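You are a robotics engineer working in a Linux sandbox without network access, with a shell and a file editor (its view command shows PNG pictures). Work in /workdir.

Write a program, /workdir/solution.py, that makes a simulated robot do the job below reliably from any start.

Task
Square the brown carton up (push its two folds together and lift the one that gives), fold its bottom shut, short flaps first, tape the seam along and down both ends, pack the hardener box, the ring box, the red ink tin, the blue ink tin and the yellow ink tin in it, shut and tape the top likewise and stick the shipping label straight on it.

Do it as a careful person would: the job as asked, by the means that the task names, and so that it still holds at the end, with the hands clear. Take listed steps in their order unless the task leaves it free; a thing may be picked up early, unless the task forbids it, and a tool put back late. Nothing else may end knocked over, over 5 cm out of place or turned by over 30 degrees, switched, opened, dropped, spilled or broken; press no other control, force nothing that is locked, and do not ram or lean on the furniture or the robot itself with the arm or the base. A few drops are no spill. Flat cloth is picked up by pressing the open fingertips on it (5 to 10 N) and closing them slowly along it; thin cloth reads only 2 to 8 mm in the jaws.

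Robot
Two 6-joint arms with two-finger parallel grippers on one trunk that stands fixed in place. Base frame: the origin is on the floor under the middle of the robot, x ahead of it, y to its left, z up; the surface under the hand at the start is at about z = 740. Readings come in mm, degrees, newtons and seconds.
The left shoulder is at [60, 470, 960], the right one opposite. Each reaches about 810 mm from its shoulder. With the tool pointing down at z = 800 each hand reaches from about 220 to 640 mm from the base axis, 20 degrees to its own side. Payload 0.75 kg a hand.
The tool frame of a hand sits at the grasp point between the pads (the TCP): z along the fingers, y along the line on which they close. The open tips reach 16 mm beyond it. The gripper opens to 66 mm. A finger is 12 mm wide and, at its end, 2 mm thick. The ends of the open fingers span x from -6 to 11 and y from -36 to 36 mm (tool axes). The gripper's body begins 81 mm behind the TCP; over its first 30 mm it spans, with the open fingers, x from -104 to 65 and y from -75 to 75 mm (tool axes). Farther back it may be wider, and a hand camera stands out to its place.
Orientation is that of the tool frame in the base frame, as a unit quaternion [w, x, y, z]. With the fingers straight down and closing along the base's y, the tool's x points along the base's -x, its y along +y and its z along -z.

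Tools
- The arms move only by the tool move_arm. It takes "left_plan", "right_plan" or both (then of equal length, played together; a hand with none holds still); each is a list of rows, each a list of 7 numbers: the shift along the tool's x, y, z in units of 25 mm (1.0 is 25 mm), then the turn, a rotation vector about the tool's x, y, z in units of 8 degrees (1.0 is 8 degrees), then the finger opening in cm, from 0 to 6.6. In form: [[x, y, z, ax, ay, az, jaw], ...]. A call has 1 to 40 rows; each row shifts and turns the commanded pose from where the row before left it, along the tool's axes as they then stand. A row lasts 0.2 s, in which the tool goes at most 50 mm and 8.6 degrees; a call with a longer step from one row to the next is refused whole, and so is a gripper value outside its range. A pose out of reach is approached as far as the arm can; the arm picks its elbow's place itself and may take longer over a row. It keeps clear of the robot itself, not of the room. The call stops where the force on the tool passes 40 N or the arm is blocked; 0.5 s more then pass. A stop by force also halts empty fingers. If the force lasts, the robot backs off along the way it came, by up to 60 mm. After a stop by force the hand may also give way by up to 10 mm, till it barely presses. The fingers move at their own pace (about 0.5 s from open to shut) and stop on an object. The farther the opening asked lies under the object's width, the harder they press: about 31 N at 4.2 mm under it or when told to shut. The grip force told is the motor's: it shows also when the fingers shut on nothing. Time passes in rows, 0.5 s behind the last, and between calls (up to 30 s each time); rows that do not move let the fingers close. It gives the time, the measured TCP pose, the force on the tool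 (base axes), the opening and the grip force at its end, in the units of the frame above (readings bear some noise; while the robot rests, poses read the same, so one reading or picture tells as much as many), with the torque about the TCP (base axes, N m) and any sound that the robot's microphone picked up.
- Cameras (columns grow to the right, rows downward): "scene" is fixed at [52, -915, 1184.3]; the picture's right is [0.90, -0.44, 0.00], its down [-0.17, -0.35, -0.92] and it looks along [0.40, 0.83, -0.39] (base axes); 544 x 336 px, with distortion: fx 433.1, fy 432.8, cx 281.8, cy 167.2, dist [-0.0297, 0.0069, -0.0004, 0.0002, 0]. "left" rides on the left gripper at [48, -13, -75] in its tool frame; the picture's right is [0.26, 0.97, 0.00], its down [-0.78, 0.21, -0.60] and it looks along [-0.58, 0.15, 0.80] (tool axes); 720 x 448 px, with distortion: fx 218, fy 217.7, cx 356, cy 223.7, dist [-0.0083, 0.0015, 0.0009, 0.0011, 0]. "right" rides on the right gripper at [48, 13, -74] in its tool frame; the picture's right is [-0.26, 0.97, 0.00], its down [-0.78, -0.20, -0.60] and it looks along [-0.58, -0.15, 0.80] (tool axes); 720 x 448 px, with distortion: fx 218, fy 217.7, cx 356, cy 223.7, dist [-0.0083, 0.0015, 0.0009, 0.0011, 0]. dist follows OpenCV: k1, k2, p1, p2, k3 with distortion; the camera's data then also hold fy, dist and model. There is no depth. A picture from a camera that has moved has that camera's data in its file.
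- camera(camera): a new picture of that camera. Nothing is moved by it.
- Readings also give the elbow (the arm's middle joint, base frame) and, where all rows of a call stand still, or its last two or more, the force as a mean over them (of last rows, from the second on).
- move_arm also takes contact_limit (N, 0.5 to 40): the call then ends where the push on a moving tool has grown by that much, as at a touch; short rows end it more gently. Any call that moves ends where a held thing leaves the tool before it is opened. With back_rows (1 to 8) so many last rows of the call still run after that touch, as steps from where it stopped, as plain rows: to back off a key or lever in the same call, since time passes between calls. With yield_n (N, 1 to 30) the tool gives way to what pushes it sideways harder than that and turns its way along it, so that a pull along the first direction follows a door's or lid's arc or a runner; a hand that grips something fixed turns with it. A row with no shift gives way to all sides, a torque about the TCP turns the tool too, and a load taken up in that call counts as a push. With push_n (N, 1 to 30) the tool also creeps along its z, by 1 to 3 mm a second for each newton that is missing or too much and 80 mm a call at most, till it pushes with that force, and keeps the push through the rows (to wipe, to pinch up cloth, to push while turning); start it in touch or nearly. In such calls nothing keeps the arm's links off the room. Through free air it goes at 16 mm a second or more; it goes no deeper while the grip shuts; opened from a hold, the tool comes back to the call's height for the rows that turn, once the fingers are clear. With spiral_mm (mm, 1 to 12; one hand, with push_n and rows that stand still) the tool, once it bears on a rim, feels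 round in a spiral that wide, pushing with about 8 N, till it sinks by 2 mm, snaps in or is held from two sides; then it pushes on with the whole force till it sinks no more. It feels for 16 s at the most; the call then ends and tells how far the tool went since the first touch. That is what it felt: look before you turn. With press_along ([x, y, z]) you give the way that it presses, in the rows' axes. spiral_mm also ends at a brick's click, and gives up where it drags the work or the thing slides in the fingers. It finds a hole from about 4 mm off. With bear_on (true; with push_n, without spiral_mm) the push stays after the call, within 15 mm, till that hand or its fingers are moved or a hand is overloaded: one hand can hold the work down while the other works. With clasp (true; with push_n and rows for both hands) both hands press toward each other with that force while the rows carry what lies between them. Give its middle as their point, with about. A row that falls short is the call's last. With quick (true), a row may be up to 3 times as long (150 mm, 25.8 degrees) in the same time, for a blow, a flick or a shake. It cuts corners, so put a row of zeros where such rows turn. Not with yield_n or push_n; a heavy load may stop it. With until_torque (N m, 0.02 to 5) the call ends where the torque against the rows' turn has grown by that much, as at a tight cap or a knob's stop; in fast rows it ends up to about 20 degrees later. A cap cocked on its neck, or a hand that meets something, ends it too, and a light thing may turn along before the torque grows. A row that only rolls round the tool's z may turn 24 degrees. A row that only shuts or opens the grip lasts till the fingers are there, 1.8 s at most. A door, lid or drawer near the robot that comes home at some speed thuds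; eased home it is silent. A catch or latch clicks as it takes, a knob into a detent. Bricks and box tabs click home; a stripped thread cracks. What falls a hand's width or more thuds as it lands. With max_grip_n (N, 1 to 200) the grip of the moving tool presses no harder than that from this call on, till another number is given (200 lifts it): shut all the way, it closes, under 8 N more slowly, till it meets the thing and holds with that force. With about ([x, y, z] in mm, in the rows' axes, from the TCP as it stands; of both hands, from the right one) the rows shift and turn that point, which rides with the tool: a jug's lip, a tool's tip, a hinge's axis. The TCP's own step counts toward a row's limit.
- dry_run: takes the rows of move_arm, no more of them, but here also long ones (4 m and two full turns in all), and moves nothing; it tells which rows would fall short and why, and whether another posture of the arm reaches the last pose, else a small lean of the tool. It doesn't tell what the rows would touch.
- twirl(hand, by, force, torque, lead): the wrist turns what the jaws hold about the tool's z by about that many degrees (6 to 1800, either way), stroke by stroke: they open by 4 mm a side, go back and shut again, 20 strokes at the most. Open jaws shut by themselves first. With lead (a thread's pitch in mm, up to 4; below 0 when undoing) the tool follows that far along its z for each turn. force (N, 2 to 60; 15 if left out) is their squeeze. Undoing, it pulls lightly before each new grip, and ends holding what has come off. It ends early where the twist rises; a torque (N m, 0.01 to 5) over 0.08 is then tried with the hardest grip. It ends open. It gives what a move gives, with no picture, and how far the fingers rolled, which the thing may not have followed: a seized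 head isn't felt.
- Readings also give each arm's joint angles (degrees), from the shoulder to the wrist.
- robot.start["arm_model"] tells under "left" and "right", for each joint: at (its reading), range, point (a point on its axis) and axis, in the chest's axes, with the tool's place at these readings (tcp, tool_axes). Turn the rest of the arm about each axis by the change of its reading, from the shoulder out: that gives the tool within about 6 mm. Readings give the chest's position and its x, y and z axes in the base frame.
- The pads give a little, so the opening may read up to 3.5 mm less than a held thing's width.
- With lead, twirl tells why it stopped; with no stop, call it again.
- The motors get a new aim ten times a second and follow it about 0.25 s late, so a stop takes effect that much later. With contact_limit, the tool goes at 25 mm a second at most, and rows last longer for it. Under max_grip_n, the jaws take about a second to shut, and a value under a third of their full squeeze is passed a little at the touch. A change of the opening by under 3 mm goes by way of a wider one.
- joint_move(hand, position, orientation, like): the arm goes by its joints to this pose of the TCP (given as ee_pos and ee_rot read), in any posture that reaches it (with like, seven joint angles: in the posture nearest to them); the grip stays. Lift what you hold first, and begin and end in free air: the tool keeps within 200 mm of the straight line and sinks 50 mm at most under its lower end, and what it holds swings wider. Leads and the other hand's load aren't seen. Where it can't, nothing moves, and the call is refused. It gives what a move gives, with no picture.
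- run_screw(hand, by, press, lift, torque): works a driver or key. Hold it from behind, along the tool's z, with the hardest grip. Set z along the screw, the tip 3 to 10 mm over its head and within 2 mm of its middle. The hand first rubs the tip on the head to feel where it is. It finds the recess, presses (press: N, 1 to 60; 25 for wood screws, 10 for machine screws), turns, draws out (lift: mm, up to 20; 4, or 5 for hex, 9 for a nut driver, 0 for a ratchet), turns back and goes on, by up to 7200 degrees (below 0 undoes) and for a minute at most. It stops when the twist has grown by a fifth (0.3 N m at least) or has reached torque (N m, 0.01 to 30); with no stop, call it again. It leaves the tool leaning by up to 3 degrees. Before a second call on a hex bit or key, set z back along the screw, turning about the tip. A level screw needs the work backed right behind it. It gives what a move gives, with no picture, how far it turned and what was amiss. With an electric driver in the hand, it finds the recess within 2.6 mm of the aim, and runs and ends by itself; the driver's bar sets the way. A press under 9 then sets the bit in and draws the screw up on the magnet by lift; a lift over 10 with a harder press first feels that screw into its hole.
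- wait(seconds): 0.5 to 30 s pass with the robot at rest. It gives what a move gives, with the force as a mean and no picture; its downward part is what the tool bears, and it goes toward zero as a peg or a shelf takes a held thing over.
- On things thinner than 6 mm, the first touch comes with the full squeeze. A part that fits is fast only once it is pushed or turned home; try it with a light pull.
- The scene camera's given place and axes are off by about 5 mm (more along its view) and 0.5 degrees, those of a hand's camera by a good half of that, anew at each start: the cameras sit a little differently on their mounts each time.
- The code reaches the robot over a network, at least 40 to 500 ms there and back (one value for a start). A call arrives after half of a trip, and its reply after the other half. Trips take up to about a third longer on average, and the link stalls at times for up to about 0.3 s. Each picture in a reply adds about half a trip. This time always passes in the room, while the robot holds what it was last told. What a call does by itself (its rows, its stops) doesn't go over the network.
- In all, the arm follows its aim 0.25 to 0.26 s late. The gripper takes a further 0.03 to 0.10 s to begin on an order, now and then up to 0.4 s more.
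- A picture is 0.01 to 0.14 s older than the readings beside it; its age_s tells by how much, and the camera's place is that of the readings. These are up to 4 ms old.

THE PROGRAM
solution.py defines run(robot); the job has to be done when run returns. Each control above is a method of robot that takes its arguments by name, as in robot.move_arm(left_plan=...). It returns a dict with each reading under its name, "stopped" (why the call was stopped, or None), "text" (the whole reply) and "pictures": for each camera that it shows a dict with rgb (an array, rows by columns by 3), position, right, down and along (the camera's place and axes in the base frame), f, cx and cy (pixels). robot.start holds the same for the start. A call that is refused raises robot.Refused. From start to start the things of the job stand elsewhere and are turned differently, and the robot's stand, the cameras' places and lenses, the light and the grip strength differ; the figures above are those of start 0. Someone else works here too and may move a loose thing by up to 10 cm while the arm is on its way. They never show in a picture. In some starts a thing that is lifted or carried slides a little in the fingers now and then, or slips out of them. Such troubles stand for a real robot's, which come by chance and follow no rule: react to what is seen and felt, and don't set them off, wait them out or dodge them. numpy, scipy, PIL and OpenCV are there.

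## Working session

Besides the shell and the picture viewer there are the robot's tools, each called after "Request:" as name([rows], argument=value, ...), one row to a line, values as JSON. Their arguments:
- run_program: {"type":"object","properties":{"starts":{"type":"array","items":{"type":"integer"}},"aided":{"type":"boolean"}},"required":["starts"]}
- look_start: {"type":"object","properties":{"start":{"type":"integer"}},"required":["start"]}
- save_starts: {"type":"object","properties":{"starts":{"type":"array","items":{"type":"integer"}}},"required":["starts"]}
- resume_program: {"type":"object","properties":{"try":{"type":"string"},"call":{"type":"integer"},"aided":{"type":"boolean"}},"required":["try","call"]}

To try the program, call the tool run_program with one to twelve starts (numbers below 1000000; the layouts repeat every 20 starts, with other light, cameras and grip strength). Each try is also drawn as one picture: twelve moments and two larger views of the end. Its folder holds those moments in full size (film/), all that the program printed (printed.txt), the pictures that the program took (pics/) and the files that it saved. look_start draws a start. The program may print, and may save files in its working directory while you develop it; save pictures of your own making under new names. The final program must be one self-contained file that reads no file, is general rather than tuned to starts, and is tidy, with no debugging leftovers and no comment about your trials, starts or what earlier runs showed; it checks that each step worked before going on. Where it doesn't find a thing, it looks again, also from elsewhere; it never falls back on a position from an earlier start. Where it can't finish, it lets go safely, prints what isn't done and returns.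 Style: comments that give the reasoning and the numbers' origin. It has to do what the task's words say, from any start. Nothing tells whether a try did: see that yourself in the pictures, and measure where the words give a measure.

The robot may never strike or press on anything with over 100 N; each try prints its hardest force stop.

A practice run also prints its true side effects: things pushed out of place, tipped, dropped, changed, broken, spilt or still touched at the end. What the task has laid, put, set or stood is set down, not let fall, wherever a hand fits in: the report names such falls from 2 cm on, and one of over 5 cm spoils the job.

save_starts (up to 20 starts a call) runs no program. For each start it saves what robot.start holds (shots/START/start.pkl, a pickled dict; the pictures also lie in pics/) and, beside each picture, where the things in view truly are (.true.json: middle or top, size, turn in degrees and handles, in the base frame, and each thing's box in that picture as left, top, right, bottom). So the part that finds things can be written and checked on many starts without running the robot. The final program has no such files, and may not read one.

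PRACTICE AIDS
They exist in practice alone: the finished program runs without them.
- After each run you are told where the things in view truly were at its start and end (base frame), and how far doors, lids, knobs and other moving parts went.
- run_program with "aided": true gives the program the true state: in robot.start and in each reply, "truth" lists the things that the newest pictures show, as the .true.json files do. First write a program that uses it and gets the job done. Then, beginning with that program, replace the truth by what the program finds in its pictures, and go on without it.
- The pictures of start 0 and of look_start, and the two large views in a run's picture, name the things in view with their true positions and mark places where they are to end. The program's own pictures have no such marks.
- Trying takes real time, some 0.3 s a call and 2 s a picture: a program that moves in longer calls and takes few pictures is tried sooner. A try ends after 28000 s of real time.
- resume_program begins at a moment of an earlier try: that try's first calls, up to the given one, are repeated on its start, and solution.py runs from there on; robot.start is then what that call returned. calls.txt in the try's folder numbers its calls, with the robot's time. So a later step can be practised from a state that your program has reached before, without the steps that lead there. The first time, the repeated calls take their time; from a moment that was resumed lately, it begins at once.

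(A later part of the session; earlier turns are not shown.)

View /workdir/tmp/sc0.png

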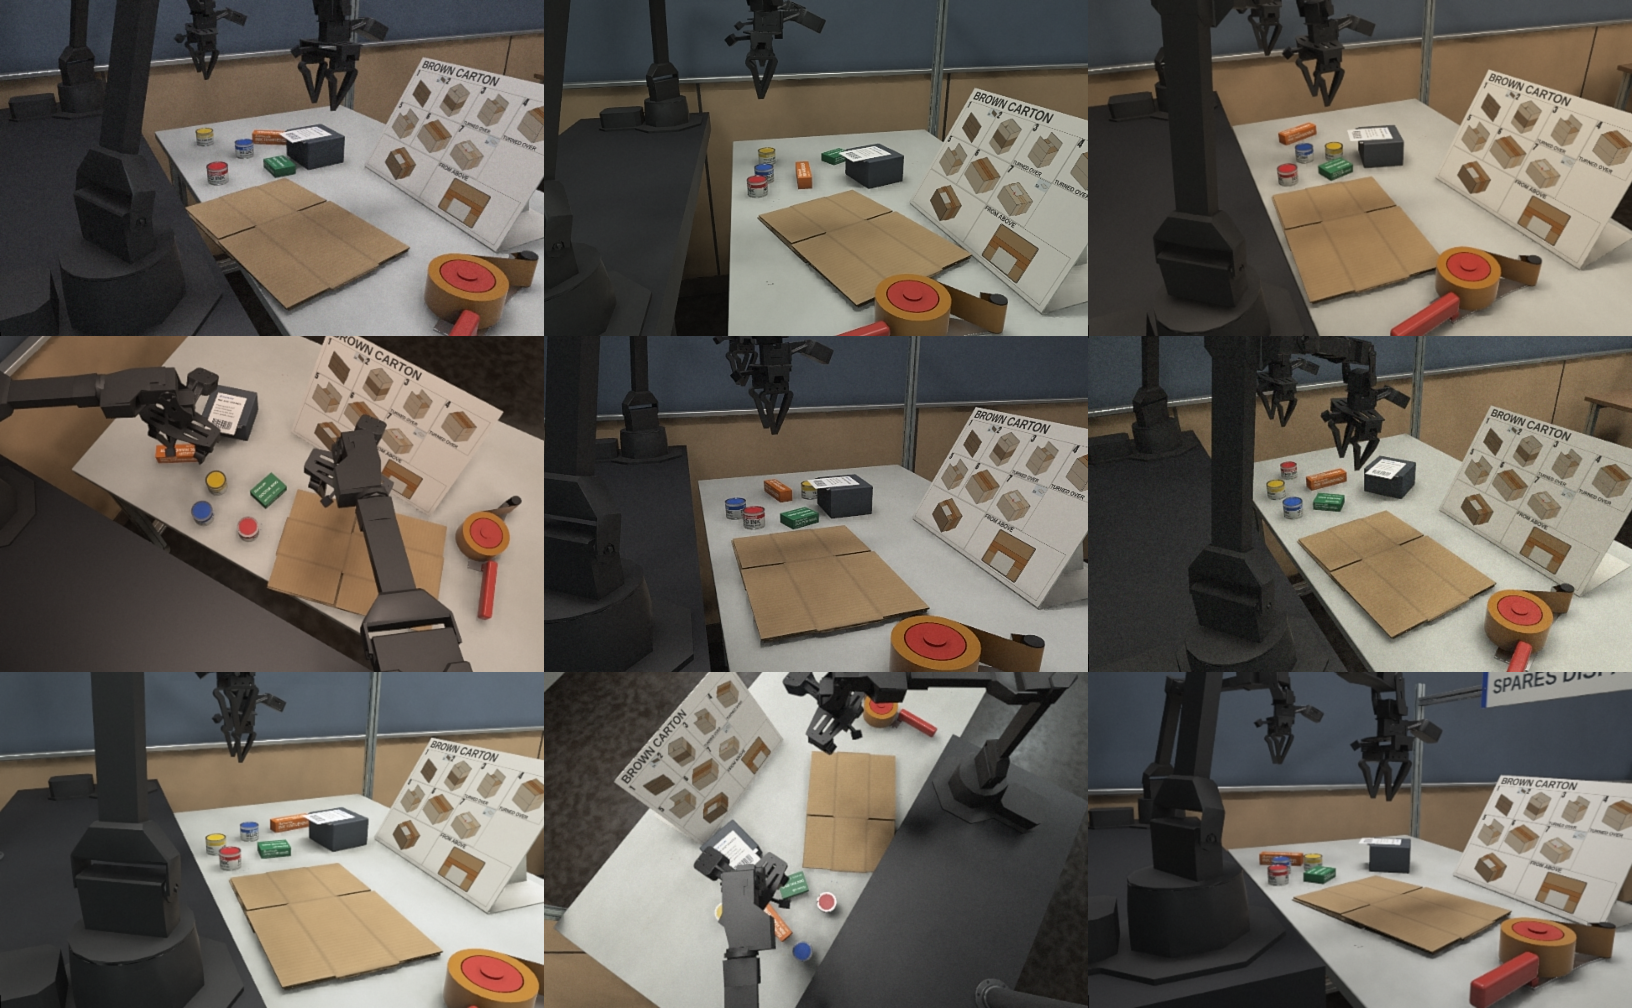

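View /workdir/tmp/sc1.png

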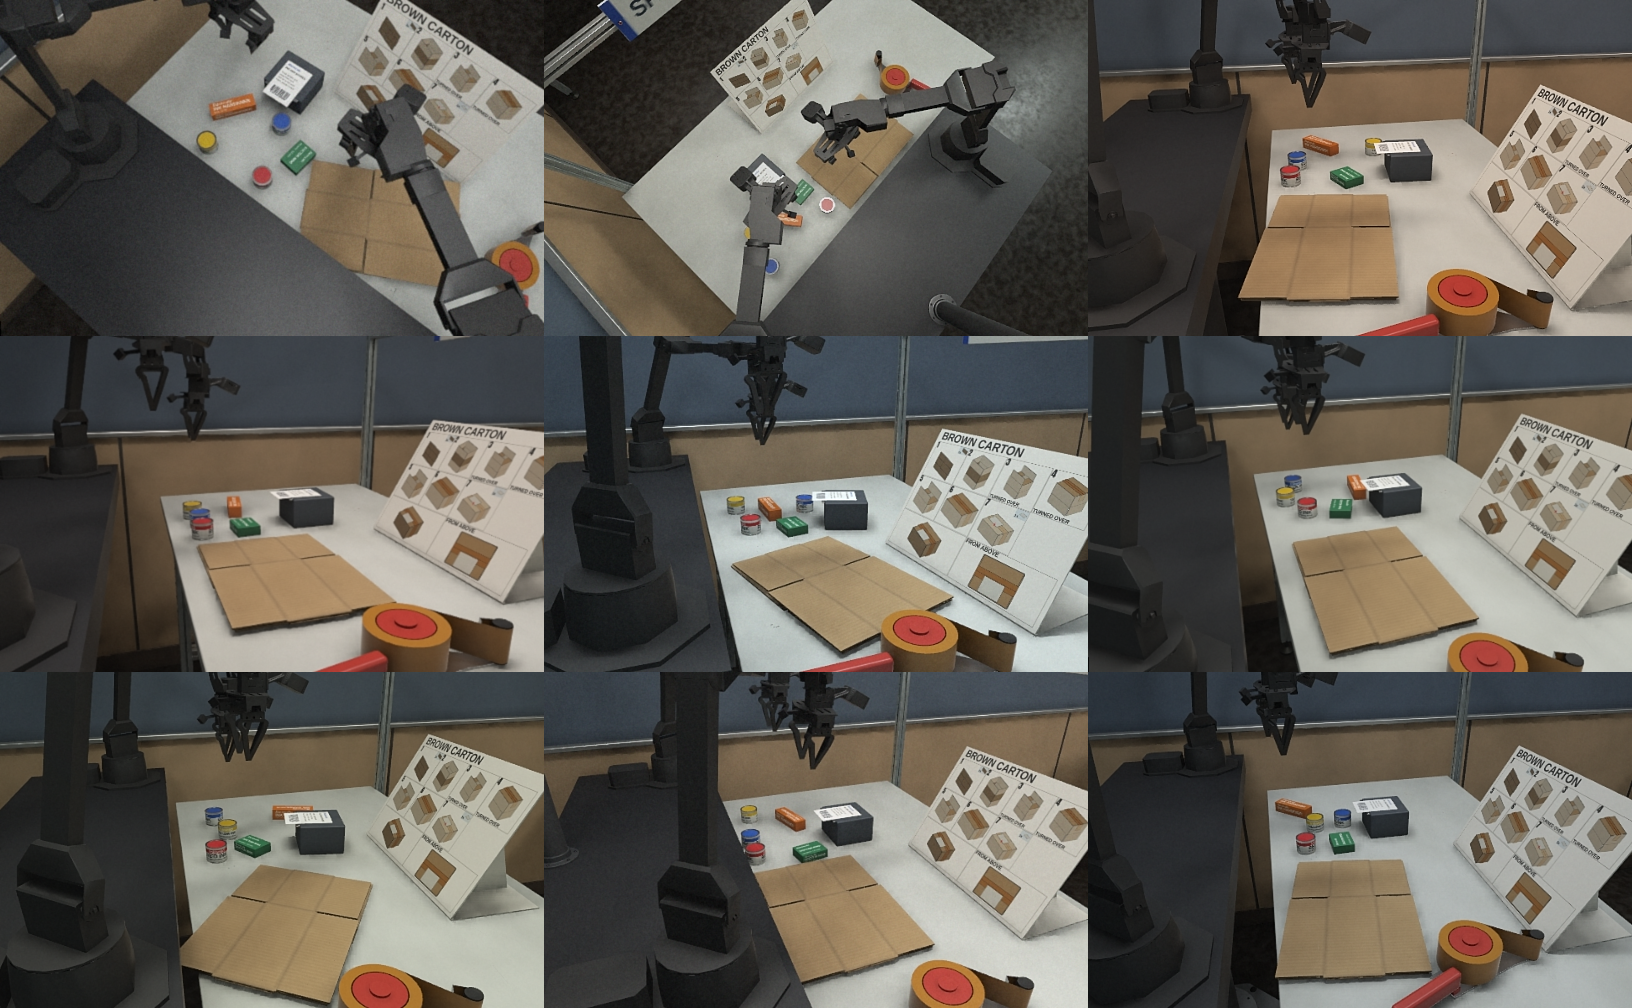

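```bash
cd /workdir; python3 -c "
import json,glob
names={}
for f in glob.glob('shots/*/pics/*.true.json'):
    for e in json.load(open(f))['things']:
        names.setdefault(e['name'],[]).append((f,e))
for n,v in names.items(): print(n,len(v))
for n,v in names.items():
    if 'tape' in n or 'feeder' in n or 'board' in n or 'sheet' in n:
        for x in sorted(v,key=lambda x:x[0])[:12]: print(x)
"; pip list 2>/dev/null
```

```text
brown carton 54
hardener box 60
brown carton inside 60
ring box 60
ink tin 180
shipping label 60
brown carton left wall 60
brown carton left top flap 57
brown carton front top flap 51
brown carton left bottom flap 54
brown carton front bottom flap 57
brown carton back wall 60
brown carton back top flap 24
brown carton back bottom flap 57
brown carton right bottom flap 24
brown carton right wall 6
label feeder 33
brown carton right top flap 3
('shots/10/pics/000_left.true.json', {'name': 'label feeder', 'centre': [496.0, 60.0, 777.0], 'size': [120.0, 118.0, 75.0], 'yaw': -90.0, 'tilt': 0, 'foot_top_z': [740.0, 815.0], 'box': [244, 163, 336, 253]})
('shots/10/pics/000_right.true.json', {'name': 'label feeder', 'centre': [496.0, 60.0, 777.0], 'size': [120.0, 118.0, 75.0], 'yaw': -90.0, 'tilt': 0, 'foot_top_z': [740.0, 815.0], 'box': [518, 155, 536, 243]})
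('shots/10/pics/000_scene.true.json', {'name': 'label feeder', 'centre': [496.0, 60.0, 777.0], 'size': [120.0, 118.0, 75.0], 'yaw': -90.0, 'tilt': 0, 'foot_top_z': [740.0, 815.0], 'box': [203, 153, 241, 177]})
('shots/12/pics/000_left.true.json', {'name': 'label feeder', 'centre': [646.0, 110.0, 777.0], 'size': [120.0, 118.0, 75.0], 'yaw': -90.0, 'tilt': 0, 'foot_top_z': [740.0, 815.0], 'box': [230, 235, 318, 317]})
('shots/12/pics/000_right.true.json', {'name': 'label feeder', 'centre': [646.0, 110.0, 777.0], 'size': [120.0, 118.0, 75.0], 'yaw': -90.0, 'tilt': 0, 'foot_top_z': [740.0, 815.0], 'box': [455, 234, 485, 288]})
('shots/12/pics/000_scene.true.json', {'name': 'label feeder', 'centre': [646.0, 110.0, 777.0], 'size': [120.0, 118.0, 75.0], 'yaw': -90.0, 'tilt': 0, 'foot_top_z': [740.0, 815.0], 'box': [277, 151, 335, 192]})
('shots/13/pics/000_left.true.json', {'name': 'label feeder', 'centre': [550.0, 22.0, 777.0], 'size': [120.0, 118.0, 75.0], 'yaw': -108.0, 'tilt': 0, 'foot_top_z': [740.0, 815.0], 'box': [241, 195, 338, 291]})
('shots/13/pics/000_right.true.json', {'name': 'label feeder', 'centre': [550.0, 22.0, 777.0], 'size': [120.0, 118.0, 75.0], 'yaw': -108.0, 'tilt': 0, 'foot_top_z': [740.0, 815.0], 'box': [509, 243, 528, 252]})
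('shots/13/pics/000_scene.true.json', {'name': 'label feeder', 'centre': [550.0, 22.0, 777.0], 'size': [120.0, 118.0, 75.0], 'yaw': -108.0, 'tilt': 0, 'foot_top_z': [740.0, 815.0], 'box': [278, 154, 324, 194]})
('shots/14/pics/000_left.true.json', {'name': 'label feeder', 'centre': [596.0, 110.0, 777.0], 'size': [120.0, 118.0, 75.0], 'yaw': -90.0, 'tilt': 0, 'foot_top_z': [740.0, 815.0], 'box': [224, 225, 281, 301]})
('shots/14/pics/000_right.true.json', {'name': 'label feeder', 'centre': [596.0, 110.0, 777.0], 'size': [120.0, 118.0, 75.0], 'yaw': -90.0, 'tilt': 0, 'foot_top_z': [740.0, 815.0], 'box': [444, 212, 471, 265]})
('shots/14/pics/000_scene.true.json', {'name': 'label feeder', 'centre': [596.0, 110.0, 777.0], 'size': [120.0, 118.0, 75.0], 'yaw': -90.0, 'tilt': 0, 'foot_top_z': [740.0, 815.0], 'box': [278, 137, 334, 182]})
```

```bash
cd /workdir; cat > solution.py <<'E'
import os, sys, time
import numpy as np
from scipy.spatial.transform import Rotation as Rot

def q2R(q): return Rot.from_quat([q[1],q[2],q[3],q[0]]).as_matrix()
def frame(z, x):
    z=np.array(z,float); z/=np.linalg.norm(z); x=np.array(x,float); x-=z*(x@z); x/=np.linalg.norm(x)
    return np.column_stack([x,np.cross(z,x),z])
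def rows(p0,R0,p1,R1,jaw,step=40,ang=8):
    rv=Rot.from_matrix(R0.T@R1).as_rotvec()
    n=int(max(1,np.ceil(np.linalg.norm(p1-p0)/step),np.ceil(np.degrees(np.linalg.norm(rv))/ang)))
    out=[];R=R0
    for i in range(n):
        out.append([*(R.T@(p1-p0)/n/25),*(np.degrees(rv)/n/8),jaw]); R=R@Rot.from_rotvec(rv/n).as_matrix()
    return [[float(v) for v in r] for r in out]
def run(robot):
    print(os.getcwd(), [m for m in dir(robot) if not m.startswith('_')])
    s=robot.start
    for t in s.get('truth',[]): print(t)
    p=np.array(s['right_ee_pos']);R=q2R(s['right_ee_rot'])
    for i in range(3):
        t=time.time(); r=robot.move_arm(right_plan=[[0,0,0,0,0,0,6.6]]); print(time.time()-t, r['time'],r['right_ee_pos'],r['right_ee_rot'],list(r['pictures']))
    print(r['text'])
    for i in range(6):
        t=time.time(); r=robot.move_arm(right_plan=[[0,0,-0.04,0,0,0,6.6]]); print(time.time()-t, r['time'],r['right_ee_pos'],r['right_ee_rot'],r['right_wrist_force'])
    for tgt,z,x in [([520,-230,980],[.6,0,-.8],[1,0,1]),([560,-300,930],[.6,0,-.8],[1,0,1]),([560,-150,930],[.6,0,-.8],[1,0,1])]:
        pass
    for tgt,z,x in [([620,-200,950],[.3,0,-.95],[-1,0,0]),([640,-280,900],[.3,0,-.95],[-1,0,0]),([600,-130,900],[.3,0,-.95],[-1,0,0]),
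                    ([430,-560,920],[-.2,0,-1],[-1,0,0]),([500,-560,860],[-.2,0,-1],[-1,0,0]),([560,-520,860],[0,0,-1],[0,1,0])]:
        p1=np.array(tgt,float);R1=frame(z,x)
        pl=rows(p,R,p1,R1,6.6)
        d=robot.dry_run(right_plan=pl); print(d)
        t=time.time(); r=robot.move_arm(right_plan=pl); print(time.time()-t,len(pl), r['time'],p1,r['right_ee_pos'],np.degrees(Rot.from_matrix(R1.T@q2R(r['right_ee_rot'])).as_rotvec()),r['stopped'],r['right_wrist_force'],r['right_joint angles'])
        p,R=p1,R1
        t=time.time(); c=robot.camera(camera='right'); print(time.time()-t,list(c))
E
```

```text
(no output)
```

Request:
run_program(starts=[0], aided=true)

```text
start 0: the program ran to its end; ended at 22 s after 27 calls; force stops 0; side effects: none; picture: runs/003_start0/film.png
truly, at the start (base frame, mm): brown carton middle [351.0, -196.0, 742.0], turned -81.0 degrees; hardener box middle [546.0, 180.0, 756.0], turned 146.0 degrees; brown carton inside top [307.0, -203.0, 823.0], turned -81.0 degrees; ring box middle [474.0, -13.0, 752.0], turned -91.0 degrees; ink tin middle [317.0, -1.0, 760.0], turned 49.0 degrees; ink tin middle [433.0, 123.0, 760.0], turned 107.0 degrees; ink tin middle [365.0, 266.0, 760.0], turned -114.0 degrees; shipping label middle [560.0, 13.0, 815.0], turned -89.0 degrees; brown carton back top flap middle [466.0, -340.0, 751.0], turned to 0.0 degrees (shut 90.0, open 0.0); brown carton front top flap middle [442.0, -182.0, 742.0], turned to 0.0 degrees (shut 90.0, open 0.0); brown carton back wall middle [376.0, -354.0, 751.0], turned to 178.0 degrees (shut 90.0, open 0.0); brown carton left top flap middle [433.0, -153.0, 748.0], turned to 0.0 degrees (shut 90.0, open 0.0); brown carton right top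 flap middle [467.0, -370.0, 745.0], turned to -0.0 degrees (shut 90.0, open 0.0); brown carton left wall middle [347.0, -166.0, 748.0], turned to 2.0 degrees (shut 90.0, open 0.0); brown carton right wall middle [381.0, -384.0, 745.0], turned to 2.0 degrees (shut 90.0, open 0.0); brown carton back bottom flap middle [286.0, -368.0, 751.0], turned to 0.0 degrees (shut 90.0, open 0.0)
truly, at the end (base frame, mm): brown carton middle [351.0, -196.0, 742.0], turned -81.0 degrees; hardener box middle [546.0, 180.0, 756.0], turned 146.0 degrees; brown carton inside top [307.0, -203.0, 823.0], turned -81.0 degrees; ring box middle [474.0, -13.0, 752.0], turned -91.0 degrees; ink tin middle [317.0, -1.0, 760.0], turned 49.0 degrees; ink tin middle [433.0, 123.0, 760.0], turned 107.0 degrees; ink tin middle [365.0, 266.0, 760.0], turned -114.0 degrees; shipping label middle [560.0, 13.0, 815.0], turned -89.0 degrees; red tape gun middle [472.0, -602.0, 769.0], turned 25.0 degrees; brown carton right top flap middle [467.0, -370.0, 745.0], turned to -0.0 degrees (shut 90.0, open 0.0); brown carton back top flap middle [466.0, -340.0, 751.0], turned to 0.0 degrees (shut 90.0, open 0.0); brown carton right wall middle [381.0, -384.0, 745.0], turned to 2.0 degrees (shut 90.0, open 0.0); brown carton back wall middle [376.0, -354.0, 751.0], turned to 178.0 degrees (shut 90.0, open 0.0); carton leaflet middle [761.0, -305.0, 873.0], turned -93.0 degrees; brown carton right bottom flap middle [294.0, -397.0, 745.0], turned to -0.0 degrees (shut 90.0, open 0.0); brown carton back bottom flap middle [286.0, -368.0, 751.0], turned to 0.0 degrees (shut 90.0, open 0.0)
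truly, parts that move: brown carton back top flap turns from 90 (shut) to 0 (open) degrees: 0 at the start, 0 to 0 on the way, 0 at the end; brown carton front top flap turns from 90 (shut) to 0 (open) degrees: 0 at the start, 0 to 0 on the way, 0 at the end; brown carton back wall turns from 90 (shut) to 0 (open) degrees: 178 at the start, 178 to 178 on the way, 178 at the end; brown carton left top flap turns from 90 (shut) to 0 (open) degrees: 0 at the start, 0 to 0 on the way, 0 at the end; brown carton right top flap turns from 90 (shut) to 0 (open) degrees: -0 at the start, -0 to -0 on the way, -0 at the end; brown carton left wall turns from 90 (shut) to 0 (open) degrees: 2 at the start, 2 to 2 on the way, 2 at the end; brown carton right wall turns from 90 (shut) to 0 (open) degrees: 2 at the start, 2 to 2 on the way, 2 at the end; brown carton back bottom flap turns from 90 (shut) to 0 (open) degrees: 0 at the start, 0 to 0 on the way, 0 at the end
.0], 'yaw': -91.0, 'tilt': 0, 'foot_top_z': [740.0, 764.0]}, {'name': 'ink tin', 'centre': [317.0, -1.0, 760.0], 'size': [51.0, 51.0, 40.0], 'yaw': 49.0, 'tilt': 0, 'foot_top_z': [740.0, 780.0]}, {'name': 'ink tin', 'centre': [433.0, 123.0, 760.0], 'size': [51.0, 51.0, 40.0], 'yaw': 107.0, 'tilt': 0, 'foot_top_z': [740.0, 780.0]}, {'name': 'ink tin', 'centre': [365.0, 266.0, 760.0], 'size': [51.0, 51.0, 40.0], 'yaw': -114.0, 'tilt': 0, 'foot_top_z': [740.0, 780.0]}, {'name': 'shipping label', 'centre': [560.0, 13.0, 815.0], 'size': [76.0, 114.0, 0.0], 'yaw': -89.0, 'tilt': 0, 'foot_top_z': [814.0, 816.0]}, {'name': 'red tape gun', 'centre': [472.0, -602.0, 769.0], 'size': [307.0, 125.0, 58.0], 'yaw': 25.0, 'tilt': 0, 'foot_top_z': [740.0, 798.0], 'handles': [[395.0, -657.0, 769.0]]}, {'name': 'brown carton right top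 flap', 'centre': [467.0, -370.0, 745.0], 'handles': [[499.0, -365.0, 745.0]], 'moves': 'turns', 'axis': [0.15, -0.99, 0.03], 'pivot': [427.0, -377.0, 745.0], 'now': -0.0, 'shut_open': [90.0, 0.0]}, {'name': 'brown carton right wall', 'centre': [381.0, -384.0, 745.0], 'moves': 'turns', 'axis': [-0.99, -0.15, 0.0], 'pivot': [368.0, -305.0, 743.0], 'now': 2.0, 'shut_open': [90.0, 0.0]}, {'name': 'brown carton back top flap', 'centre': [466.0, -340.0, 751.0], 'handles': [[498.0, -335.0, 751.0]], 'moves': 'turns', 'axis': [-0.15, 0.99, 0.0], 'pivot': [426.0, -346.0, 751.0], 'now': 0.0, 'shut_open': [90.0, 0.0]}, {'name': 'brown carton back wall', 'centre': [376.0, -354.0, 751.0], 'moves': 'turns', 'axis': [-0.99, -0.15, 0.0], 'pivot': [393.0, -463.0, 749.0], 'now': 178.0, 'shut_open': [90.0, 0.0]}, {'name': 'brown carton right bottom flap', 'centre': [294.0, -397.0, 745.0], 'handles': [[258.0, -377.0, 744.0]], 'moves': 'turns', 'axis': [-0.15, 0.99, -0.03], 'pivot': [334.0, -391.0, 745.0], 'now': -0.0, 'shut_open': [90.0, 0.0]}, {'name': 'brown carton back bottom flap', 'centre': [286.0, -368.0, 751.0], 'handles': [[259.0, -408.0, 751.0]], 'moves': 'turns', 'axis': [0.15, -0.99, 0.0], 'pivot': [326.0, -362.0, 751.0], 'now': 0.0, 'shut_open': [90.0, 0.0]}, {'name': 'label feeder', 'centre': [586.0, 14.0, 777.0], 'size': [120.0, 118.0, 75.0], 'yaw': -89.0, 'tilt': 0, 'foot_top_z': [740.0, 815.0]}], 'pictures': {}}
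1.7388391494750977 12 21.6 [ 560. -520.  860.] [557.9, -518.4, 866.7] [ 0.16207817  0.81039085 -0.32415634] None [-5.3, 1.0, -0.3] [-5.9, 34.8, 0.0, 75.8, 0.8, 69.6, 83.5]
1.0077285766601562 ['stopped', 'text', 'taken', 'truth', 'pictures']
```

```bash
cd /workdir; ls -R runs/003_start0 | head -50; grep -v "^{'name" runs/003_start0/printed.txt | cut -c1-330; cat runs/003_start0/calls.txt | cut -c1-150 | tail -5
```

```text
runs/003_start0:
calls.txt
film
film.png
pics
printed.txt
solution.py

runs/003_start0/film:
00_0s.png
01_0s.png
02_6s.png
03_6s.png
04_6s.png
05_11s.png
06_11s.png
07_17s.png
08_17s.png
09_17s.png
10_22s.png
11_22s.png

runs/003_start0/pics:
000_left.json
000_left.png
000_right.json
000_right.png
000_scene.json
000_scene.png
013_right.json
013_right.png
017_right.json
017_right.png
020_right.json
020_right.png
024_right.json
024_right.png
027_right.json
027_right.png
030_right.json
030_right.png
/workdir/runs/003_start0 ['Refused', 'start']
1.0794880390167236 1.3 [448.4, -262.0, 986.7] [-0.009, -0.003, 1.0, -0.005] []
0.6057147979736328 2.1 [448.4, -261.9, 986.7] [-0.009, -0.003, 1.0, -0.005] []
0.6310410499572754 3.0 [448.4, -261.9, 986.6] [-0.009, -0.003, 1.0, -0.005] []
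time: 3.0
left_ee_pos: [331.7, 120.3, 987.1]
left_ee_rot: [-0.008, 0.002, 1.0, 0.01]
left_wrist_force: [-1.7, 2.6, -0.7]
left_mean force: [-2.09, 2.28, -0.83]
left_torque: [-0.04, -0.05, -0.04]
left_width: 65.9
left_grip_force: 0.0
left_joint angles: [52.1, 18.3, 0.0, 79.2, 0.1, 84.0, 51.9]
left_elbow: [152.9, 351.1, 1226.1]
right_ee_pos: [448.4, -261.9, 986.6]
right_ee_rot: [-0.009, -0.003, 1.0, -0.005]
right_wrist_force: [0.8, -0.5, 0.1]
right_mean force: [-0.21, -0.23, -0.06]
right_torque: [0.04, 0.05, 0.05]
right_width: 65.9
right_grip_force: 0.1
right_joint angles: [28.2, 17.6, 0.0, 80.3, -0.1, 83.3, 27.8]
right_elbow: [190.0, -400.0, 1227.9]
right joints allow a turn about the tool's z of: [140.0, -200.0]
chest position: [0.0, 0.1, 960.0]
chest axes: [[1.0, 0.0, 0.0], [0.0, 1.0, 0.0], [0.0, 0.0, 1.0]]
0.6014981269836426 3.8 [448.3, -262.0, 986.7] [-0.009, -0.003, 1.0, -0.005] [-0.8, -1.3, -0.8]
0.611609935760498 4.7 [448.3, -261.9, 986.7] [-0.009, -0.003, 1.0, -0.005] [0.9, -0.2, 0.6]
0.5113317966461182 5.5 [447.9, -262.1, 986.8] [-0.01, -0.004, 1.0, -0.006] [-0.4, -0.4, 0.0]
0.6704189777374268 6.3 [446.9, -263.1, 987.3] [-0.013, -0.003, 1.0, -0.008] [-3.2, -1.5, -3.0]
0.45905303955078125 7.2 [446.9, -263.0, 987.5] [-0.012, -0.003, 1.0, -0.008] [-3.8, -1.8, -2.6]
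0.668527364730835 8.0 [446.9, -262.6, 988.8] [-0.013, -0.003, 1.0, -0.008] [-2.4, -1.3, -1.6]
{'stopped': None, 'text': 'every row is in reach', 'every row is in reach': '', 'truth': [{'name': 'brown carton', 'centre': [351.0, -196.0, 742.0], 'size': [220.0, 101.0, 4.0], 'yaw': -81.0, 'tilt': 0, 'foot_top_z': [740.0, 743.0]}, {'name': 'hardener box', 'centre': [546.0, 180.0, 756.0], 'size': [120.0, 36.0, 32.0], 'yaw': 14
1.2072012424468994 5 9.8 [ 620. -200.  950.] [622.3, -199.4, 952.4] [0.20062638 0.84382733 0.54904734] None [-7.0, -4.0, -1.6] [28.3, 54.4, 0.0, 24.6, -8.1, 86.4, 28.3]
0.9024107456207275 ['stopped', 'text', 'taken', 'truth', 'pictures']
{'stopped': None, 'text': 'every row is in reach', 'every row is in reach': '', 'truth': [{'name': 'brown carton', 'centre': [351.0, -196.0, 742.0], 'size': [220.0, 101.0, 4.0], 'yaw': -81.0, 'tilt': 0, 'foot_top_z': [740.0, 743.0]}, {'name': 'hardener box', 'centre': [546.0, 180.0, 756.0], 'size': [120.0, 36.0, 32.0], 'yaw': 14
0.7452712059020996 3 11.4 [ 640. -280.  900.] [638.9, -278.6, 892.0] [0.39214393 1.31397333 0.28739731] None [10.0, 3.8, 0.4] [20.3, 47.0, 0.0, 50.1, -6.4, 68.0, 22.2]
0.9601926803588867 ['stopped', 'text', 'taken', 'truth', 'pictures']
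{'stopped': None, 'text': 'every row is in reach', 'every row is in reach': '', 'truth': [{'name': 'brown carton', 'centre': [351.0, -196.0, 742.0], 'size': [220.0, 101.0, 4.0], 'yaw': -81.0, 'tilt': 0, 'foot_top_z': [740.0, 743.0]}, {'name': 'hardener box', 'centre': [546.0, 180.0, 756.0], 'size': [120.0, 36.0, 32.0], 'yaw': 14
1.061722993850708 4 13.2 [ 600. -130.  900.] [599.3, -128.5, 905.9] [ 0.12172474  0.27710721 -0.71420807] None [-5.1, -2.1, 0.1] [35.5, 62.6, 0.0, 17.5, -10.0, 85.8, 34.3]
0.7332704067230225 ['stopped', 'text', 'taken', 'truth', 'pictures']
{'stopped': None, 'text': 'every row is in reach', 'every row is in reach': '', 'truth': [{'name': 'brown carton', 'centre': [351.0, -196.0, 742.0], 'size': [220.0, 101.0, 4.0], 'yaw': -81.0, 'tilt': 0, 'foot_top_z': [740.0, 743.0]}, {'name': 'hardener box', 'centre': [546.0, 180.0, 756.0], 'size': [120.0, 36.0, 32.0], 'yaw': 14
1.7672209739685059 12 16.7 [ 430. -560.  920.] [431.1, -557.1, 921.0] [-1.03776069 -0.05981066  0.01241163] None [4.7, -0.4, -0.3] [-12.4, 16.6, 0.0, 95.7, -1.5, 79.0, -12.0]
1.0944044589996338 ['stopped', 'text', 'taken', 'truth', 'pictures']
{'stopped': None, 'text': 'every row is in reach', 'every row is in reach': '', 'truth': [{'name': 'brown carton', 'centre': [351.0, -196.0, 742.0], 'size': [220.0, 101.0, 4.0], 'yaw': -81.0, 'tilt': 0, 'foot_top_z': [740.0, 743.0]}, {'name': 'hardener box', 'centre': [546.0, 180.0, 756.0], 'size': [120.0, 36.0, 32.0], 'yaw': 14
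0.7202622890472412 3 18.3 [ 500. -560.  860.] [494.5, -557.9, 867.3] [-0.87827658  0.28226197 -0.43237533] None [-4.8, 1.3, -0.2] [-10.9, 31.8, 0.0, 81.9, -1.4, 77.9, -10.8]
0.8463716506958008 ['stopped', 'text', 'taken', 'truth', 'pictures']
{'stopped': None, 'text': 'every row is in reach', 'every row is in reach': '', 'truth': [{'name': 'brown carton', 'centre': [351.0, -196.0, 742.0], 'size': [220.0, 101.0, 4.0], 'yaw': -81.0, 'tilt': 0, 'foot_top_z': [740.0, 743.0]}, {'name': 'hardener box', 'centre': [546.0, 180.0, 756.0], 'size': [120.0, 36.0, 32.0], 'yaw': 14
1.7388391494750977 12 21.6 [ 560. -520.  860.] [557.9, -518.4, 866.7] [ 0.16207817  0.81039085 -0.32415634] None [-5.3, 1.0, -0.3] [-5.9, 34.8, 0.0, 75.8, 0.8, 69.6, 83.5]
1.0077285766601562 ['stopped', 'text', 'taken', 'truth', 'pictures']
23 18.3 s move_arm
24 18.4 s camera
25 18.6 s dry_run
26 21.6 s move_arm
27 21.7 s camera
```

```bash
cd /workdir; mkdir -p tools; cat > tools/mont.py <<'E'
#!/usr/bin/env python3
"""mont.py out cols scale files...  (file may be name:x0,y0,x1,y1 for a crop; suffix @r rotates 180)"""
import sys,os
from PIL import Image,ImageDraw
out,cols,sc=sys.argv[1],int(sys.argv[2]),float(sys.argv[3])
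ims=[]
for f in sys.argv[4:]:
    rot=f.endswith('@r'); f=f[:-2] if rot else f
    crop=None
    if ':' in f: f,c=f.split(':'); crop=tuple(map(int,c.split(',')))
    im=Image.open(f).convert('RGB')
    if crop: im=im.crop(crop)
    if rot: im=im.rotate(180)
    im=im.resize((int(im.width*sc),int(im.height*sc)),Image.LANCZOS)
    ImageDraw.Draw(im).text((3,3),os.path.basename(f)[:-4],fill=(255,255,0))
    ims.append(im)
w=max(i.width for i in ims);h=max(i.height for i in ims)
M=Image.new('RGB',(w*cols,h*((len(ims)+cols-1)//cols)))
for k,i in enumerate(ims): M.paste(i,(k%cols*w,k//cols*h))
M.save(out)
E
chmod +x tools/mont.py; P=runs/003_start0/pics; tools/mont.py tmp/m.png 2 1.1 $P/013_right.png@r $P/017_right.png@r $P/020_right.png@r $P/024_right.png $P/027_right.png $P/030_right.png
```

```text
(no output)
```

View /workdir/tmp/m.png

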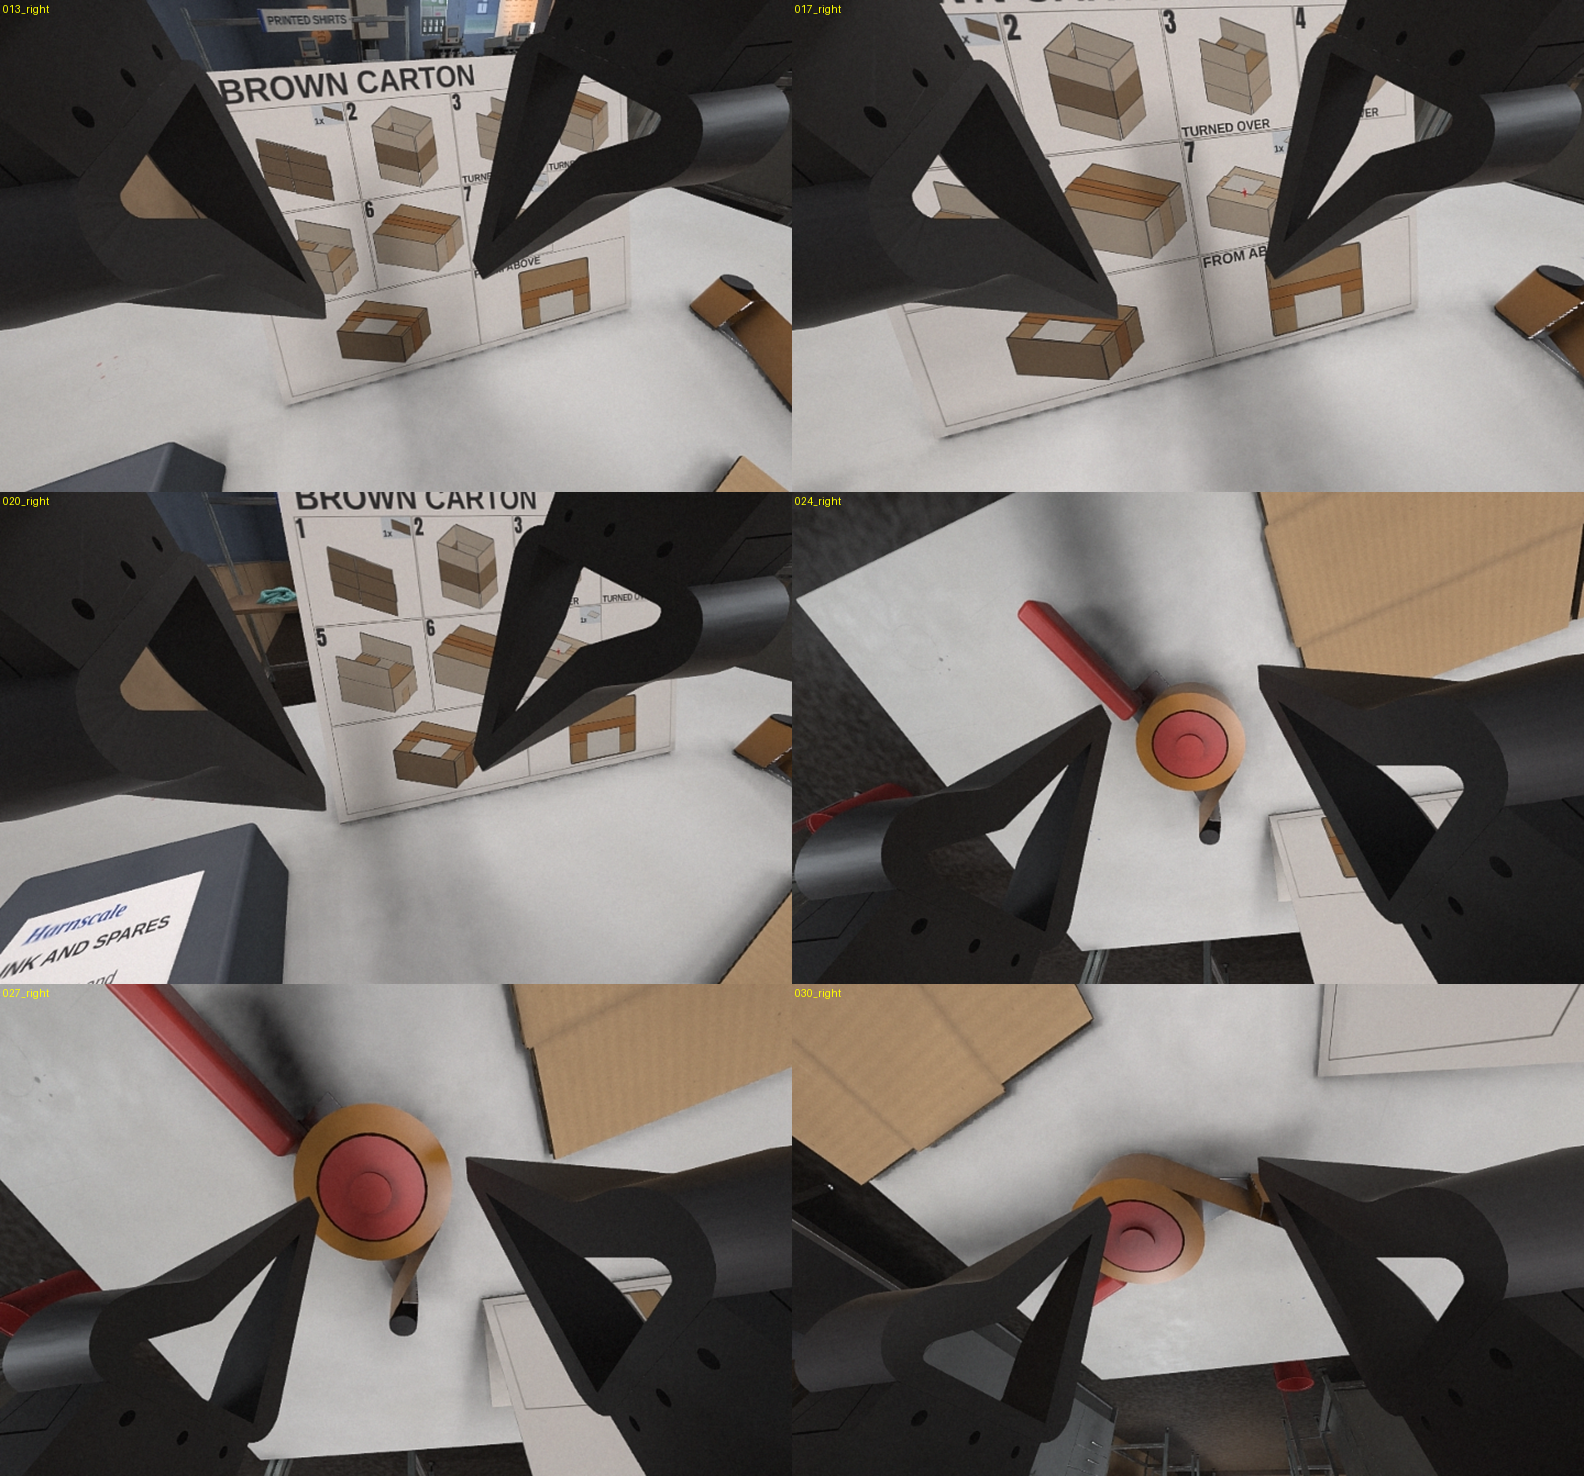

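```bash
cd /workdir; mkdir -p src exp; cat > src/a_geom.py <<'E'
import cv2
import numpy as np
from scipy.optimize import least_squares
from scipy.spatial.transform import Rotation

# ----------------------------------------------------------------------------------------------
# Geometry. Lengths are in mm, angles in degrees, in the robot's base frame unless said otherwise.
# ----------------------------------------------------------------------------------------------

X, Y, Z = np.eye(3)
TABLE = 740.0


def vec(*numbers):
    return np.array(numbers, float)


def unit(v):
    v = np.asarray(v, float)
    return v / np.linalg.norm(v)


def rot(axis, degrees):
    return Rotation.from_rotvec(unit(axis) * np.radians(degrees)).as_matrix()


def rotvec(R):
    return np.degrees(Rotation.from_matrix(R).as_rotvec())


def from_rotvec(degrees):
    return Rotation.from_rotvec(np.radians(degrees)).as_matrix()


def cos(degrees):
    return np.cos(np.radians(degrees))


def sin(degrees):
    return np.sin(np.radians(degrees))


def atan2(y, x):
    return np.degrees(np.arctan2(y, x))


def rot_x(a):
    c, s = cos(a), sin(a)
    return np.array([[1, 0, 0], [0, c, -s], [0, s, c]])


def rot_y(a):
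    c, s = cos(a), sin(a)
    return np.array([[c, 0, s], [0, 1, 0], [-s, 0, c]])


def rot_z(a):
    c, s = cos(a), sin(a)
    return np.array([[c, -s, 0], [s, c, 0], [0, 0, 1]])


def wrap(degrees, period=360.0):
    return (degrees + period / 2) % period - period / 2


def heading(degrees):
    return vec(cos(degrees), sin(degrees), 0)


def axes(z, x):
    """The orientation whose z is `z` and whose x lies as near to `x` as it can."""
    z = unit(z)
    x = unit(np.asarray(x, float) - z * np.dot(x, z))
    return np.column_stack([x, np.cross(z, x), z])


class Pose:
    """A rigid frame: position p and rotation matrix R."""

    def __init__(self, p=(0, 0, 0), R=np.eye(3)):
        self.p = np.array(p, float)
        self.R = np.array(R, float)

    def __matmul__(self, other):
        if isinstance(other, Pose):
            return Pose(self.p + self.R @ other.p, self.R @ other.R)
        return np.asarray(other, float) @ self.R.T + self.p

    def inv(self):
        return Pose(-self.R.T @ self.p, self.R.T)

    def moved(self, shift):
        return Pose(self.p + shift, self.R)

    def ahead(self, mm):
        """Shifted along its own z: for a tool, along the fingers."""
        return Pose(self.p + mm * self.R[:, 2], self.R)

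    def turned(self, R, about=None):
        about = self.p if about is None else about
        return Pose(about + R @ (self.p - about), R @ self.R)

    def toward(self, other, part):
        return Pose(self.p + part * (other.p - self.p),
                    self.R @ from_rotvec(part * rotvec(self.R.T @ other.R)))

    @property
    def yaw(self):
        return atan2(self.R[1, 0], self.R[0, 0])


# Link lengths and joint ranges, as robot.start["arm_model"] gives them (its third joint is rigid).
UPPER_ARM = vec(59.55, 0, 300)
FOREARM = 300.0
HAND = 199.8
JOINT_MIN = vec(-175, -104, 2, -175, -105, -175)
JOINT_MAX = vec(175, 70, 178, 175, 126, 175)
SHOULDER = {"left": vec(60, 470, 960), "right": vec(60, -470, 960)}
MIRROR = {"left": -1.0, "right": 1.0}


def chain(side, q):
    """Tool pose, and a point on each joint's axis with that axis, at joint angles q."""
    s = MIRROR[side]
    R0 = rot_z(s * q[0])
    R1 = R0 @ rot_y(q[1])
    R2 = R1 @ rot_y(q[2])
    R3 = R2 @ rot_z(s * q[3])
    R5 = R3 @ rot_y(q[4]) @ rot_z(s * q[5])
    elbow = SHOULDER[side] + R1 @ UPPER_ARM
    wrist = elbow + FOREARM * R2[:, 2]
    points = np.array([SHOULDER[side], SHOULDER[side], elbow, wrist, wrist, wrist])
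    joint_axes = np.array([s * Z, R0[:, 1], R0[:, 1], s * R2[:, 2], R3[:, 1], s * R5[:, 2]])
    return Pose(wrist + HAND * R5[:, 2], R5), points, joint_axes


def forward(side, q):
    return chain(side, q)[0]


def jacobian(side, q):
    """Rows: the TCP's velocity (m) and spin per radian of each joint."""
    tool, points, joint_axes = chain(side, q)
    return np.vstack([np.cross(joint_axes, (tool.p - points) / 1000).T, joint_axes.T])


def inverse(side, pose, near=None):
    """Joint angles for a tool pose, elbow up. Of the two wrist postures it gives the one nearest
    to `near`, or the one with the wrist bent forward. Out of reach, the arm is stretched."""
    s = MIRROR[side]
    w = pose.p - HAND * pose.R[:, 2] - SHOULDER[side]
    bearing = atan2(w[1], w[0])
    upper, offset = np.linalg.norm(UPPER_ARM), atan2(UPPER_ARM[0], UPPER_ARM[2])
    bend = np.degrees(np.arccos(np.clip(
        (w @ w - upper ** 2 - FOREARM ** 2) / (2 * upper * FOREARM), -1, 1)))
    lean = atan2(np.hypot(w[0], w[1]), w[2]) - atan2(FOREARM * sin(bend), upper + FOREARM * cos(bend))
    arm = [s * bearing, lean - offset, bend + offset]
    M = (rot_z(bearing) @ rot_y(lean + bend)).T @ pose.R
    roll, pitch = atan2(M[1, 2], M[0, 2]), atan2(np.hypot(M[0, 2], M[1, 2]), M[2, 2])
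    spin = atan2(M[2, 1], -M[2, 0])
    postures = [vec(*arm, s * roll, pitch, s * spin),
                vec(*arm, wrap(s * roll + 180), -pitch, wrap(s * spin + 180))]
    if near is None:
        return postures[0]
    return min(postures, key=lambda q: np.abs(wrap(q - near)).sum())


def joint_margin(q):
    """Degrees to the nearest joint limit; the elbow's is where the arm is stretched (11.2)."""
    return min((q - JOINT_MIN).min(), (JOINT_MAX - q).min(), q[2] - 12.0)
E
cat > tmp/k.py <<'E'
import pickle
exec(open('src/a_geom.py').read())
for s in range(6):
    st=pickle.load(open(f'shots/{s}/start.pkl','rb'))
    for side in ('left','right'):
        m=st['arm_model'][side]; q=np.delete(m['at'],2)
        P=forward(side,q)
        print(np.round(P.p-m['tcp']-vec(0,0,960),2),np.round(P.p-st[side+'_ee_pos'],2),np.round(rotvec(P.R.T@np.array(m['tool_axes']).T),2),np.round(inverse(side,P)-q,3))
E
python3 tmp/k.py
```

```text
[-0.03  0.07 -0.06] [-0.03 -0.03 -0.06] [ 0.01 -0.05 -0.05] [ 0.  0. -0.  0.  0.  0.]
[-0.03  0.01 -0.07] [-0.03 -0.19 -0.07] [ 0.01 -0.04  0.04] [ 0.  0. -0.  0.  0.  0.]
[-0.08 -0.05 -0.05] [ 0.12  0.15 -0.05] [-0.   -0.04 -0.05] [ 0.  0. -0.  0.  0.  0.]
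[-0.1  -0.   -0.13] [-0.1  -0.   -0.23] [-0.01 -0.05  0.05] [ 0. -0. -0. -0.  0. -0.]
[-0.03  0.06 -0.01] [-0.03  0.06 -0.11] [ 0.   -0.05 -0.05] [ 0.  0. -0.  0.  0.  0.]
[ 0.   -0.02 -0.01] [ 0.    0.18 -0.01] [-0.   -0.04  0.04] [ 0. -0. -0. -0.  0.  0.]
[-0.15 -0.03 -0.  ] [ 0.05  0.07 -0.  ] [-0.   -0.04 -0.05] [ 0.  0. -0. -0.  0. -0.]
[-0.1   0.01 -0.04] [-0.2   0.11 -0.14] [-0.   -0.05  0.04] [ 0. -0.  0.  0.  0.  0.]
[-0.06  0.02 -0.01] [-0.16 -0.18 -0.11] [-0.01 -0.05 -0.04] [ 0.  0. -0. -0.  0.  0.]
[-0.12 -0.03 -0.03] [ 0.18 -0.23 -0.03] [-0.   -0.05  0.05] [ 0. -0.  0.  0.  0. -0.]
[-0.08  0.02 -0.1 ] [-0.08  0.02 -0.3 ] [-0.   -0.05 -0.05] [ 0.  0. -0.  0.  0.  0.]
[-0.12 -0.05 -0.1 ] [-0.02  0.05 -0.1 ] [-0.01 -0.05  0.05] [0. 0. 0. 0. 0. 0.]
```

```bash
cd /workdir; cat > src/b_robot.py <<'E'


# ----------------------------------------------------------------------------------------------
# The arms
# ----------------------------------------------------------------------------------------------

OPEN = 66.0
SIDES = ("left", "right")


class Arm:
    def __init__(self, side, reply):
        self.side = side
        self.read(reply)
        self.aim = self.read_pose
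        self.jaw = OPEN

    def read(self, reply):
        s = self.side
        self.q = np.delete(np.array(reply[s + "_joint angles"], float), 2)
        self.read_pose = forward(s, self.q)
        self.pose = self.read_pose
        self.force = np.array(reply.get(s + "_mean force", reply[s + "_wrist_force"]), float)
        self.torque = np.array(reply[s + "_torque"], float)
        self.width = reply[s + "_width"]


class Rig:
    def __init__(self, robot):
        self.robot = robot
        self.arms = {side: Arm(side, robot.start) for side in SIDES}
        self.left, self.right = self.arms["left"], self.arms["right"]

    def move(self, left=None, right=None, step=45.0, turn=8.0, jaws=None, **options):
        ways = {s: (w if isinstance(w, list) else [w]) for s, w in zip(SIDES, (left, right)) if w is not None}
        for s, j in (jaws or {}).items():
            self.arms[s].jaw = j
        track = {s: [self.arms[s].aim] for s in ways}
        for k in range(max(map(len, ways.values()))):
            ends = {s: (track[s][-1], w[min(k, len(w) - 1)]) for s, w in ways.items()}
            n = int(np.ceil(max(max(np.linalg.norm(b.p - a.p) / step, np.linalg.norm(rotvec(a.R.T @ b.R)) / turn, 1)
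                                for a, b in ends.values())))
            for s, (a, b) in ends.items():
                track[s] += [a.toward(b, (i + 1) / n) for i in range(n)]
        count = len(next(iter(track.values()))) - 1
        for first in range(0, count, 40):
            plans = {}
            for s, t in track.items():
                t = t[first:first + 41]
                plans[s + "_plan"] = [[*map(float, a.R.T @ (b.p - a.p) / 25), *map(float, rotvec(a.R.T @ b.R) / 8), self.arms[s].jaw / 10]
                                      for a, b in zip(t, t[1:])]
                self.arms[s].aim = t[-1]
            reply = self.robot.move_arm(**plans, **options)
            for arm in self.arms.values():
                arm.read(reply)
            if hasattr(self.robot, "note"):
                self.robot.note(self)
            if reply["stopped"]:
                for s in ways:
                    self.arms[s].aim = self.arms[s].read_pose
                return reply["stopped"]
        return None
E
cat > src/dev.py <<'E'


import pickle as _pk, time as _tm
class Logged:
    """Development wrapper: logs every call."""
    def __init__(self, robot, base=0):
        self._r=robot; self.start=robot.start; self.Refused=robot.Refused; self.n=base; self.log=[]; self.truth={}
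        self._take(robot.start); self.last=robot.start; self.t0=_tm.time()
    def _take(self,r):
        self.fresh=r.get('truth',[])
        for t in self.fresh:
            self.truth[t['name']]=t
    def note(self,rig):
        self.log[-1]['aim']={s:(a.aim.p.copy(),a.aim.R.copy()) for s,a in rig.arms.items()}
    def __getattr__(self,name):
        f=getattr(self._r,name)
        def call(**kw):
            self.n+=1
            r=f(**kw); self._take(r); self.last=r
            e={k:v for k,v in r.items() if k!='pictures'}
            e['pictures']={}
            for c,p in r.get('pictures',{}).items():
                fn=f'c{self.n:03d}_{c}.png'; cv2.imwrite(fn,p['rgb'][:,:,::-1])
                e['pictures'][c]={**{k:v for k,v in p.items() if k!='rgb'},'file':fn}
            self.log.append(dict(n=self.n,call=name,kw=kw,reply=e,wall=_tm.time()-self.t0))
            if r.get('stopped'): print(f'[{self.n}] stopped:',r['stopped'])
            for k in r:
                if 'sound' in k or 'hear' in k: print(f'[{self.n}]',k,r[k])
            return r
        return call
    def dump(self):
        _pk.dump(dict(start={k:v for k,v in self.start.items()},log=self.log),open('log.pkl','wb'))
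np.set_printoptions(precision=1,suppress=True,linewidth=200)
E
cat > build.sh <<'E'
#!/bin/bash
# build.sh exp/foo.py : library parts + dev wrapper + experiment -> solution.py
cd /workdir; cat src/[a-c]_*.py $(ls src/[d-y]_*.py 2>/dev/null) src/dev.py "$@" > solution.py; python3 -m py_compile solution.py
E
chmod +x build.sh
cat > exp/e1.py <<'E'

def cam_pose(side, at, along, down):
    s=1 if side=='right' else -1
    Rc=axes([-0.58,-0.15*s,0.80],[-0.26*s,0.97,0]); T=Pose([48,13*s,-74.5],Rc)
    along=unit(along); right=np.cross(down,along)
    return Pose(at,axes(along,right))@T.inv()
def run(robot):
    robot=Logged(robot); rig=Rig(robot)
    try:
        rng=np.random.default_rng(0)
        D=axes(-Z,-X)
        def shot(side,P):
            print(robot.n+2,side,P.p,inverse(side,P))
            rig.move(**{side:P}); robot.camera(camera=side)
        rig.move(right=Pose([450,-450,950],D))
        for p,yaw,tilt in [([600,-560,850],0,10),([570,-590,830],0,15),([480,-630,850],0,15),([420,-660,850],0,15),([560,-500,830],-90,-10),([520,-650,830],110,-10),([620,-570,830],-150,0),([430,-560,830],-60,-10)]:
            P=Pose(p,rot_z(yaw)@rot_y(tilt)@D)
            rig.move(right=[rig.right.aim.moved(Z*40),P.moved(Z*40)])
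            shot('right',P)
        rig.move(right=Pose([450,-450,950],D))
        for k in range(14):
            yaw=rng.uniform(-100,130); tilt=rng.uniform(-10,40); roll=rng.uniform(-25,25)
            R=rot_z(yaw)@rot_y(tilt)@rot_x(roll)@D
            d=R@unit([-0.25,0,1]); c=vec(380,-270,750)-d*rng.uniform(280,380)
            P=Pose(c-R@vec(48,13,-74),R)
            if joint_margin(inverse('right',P))<5 or P.p[0]<270: continue
            shot('right',P)
    finally: robot.dump()
E
./build.sh exp/e1.py
```

```text
(no output)
```

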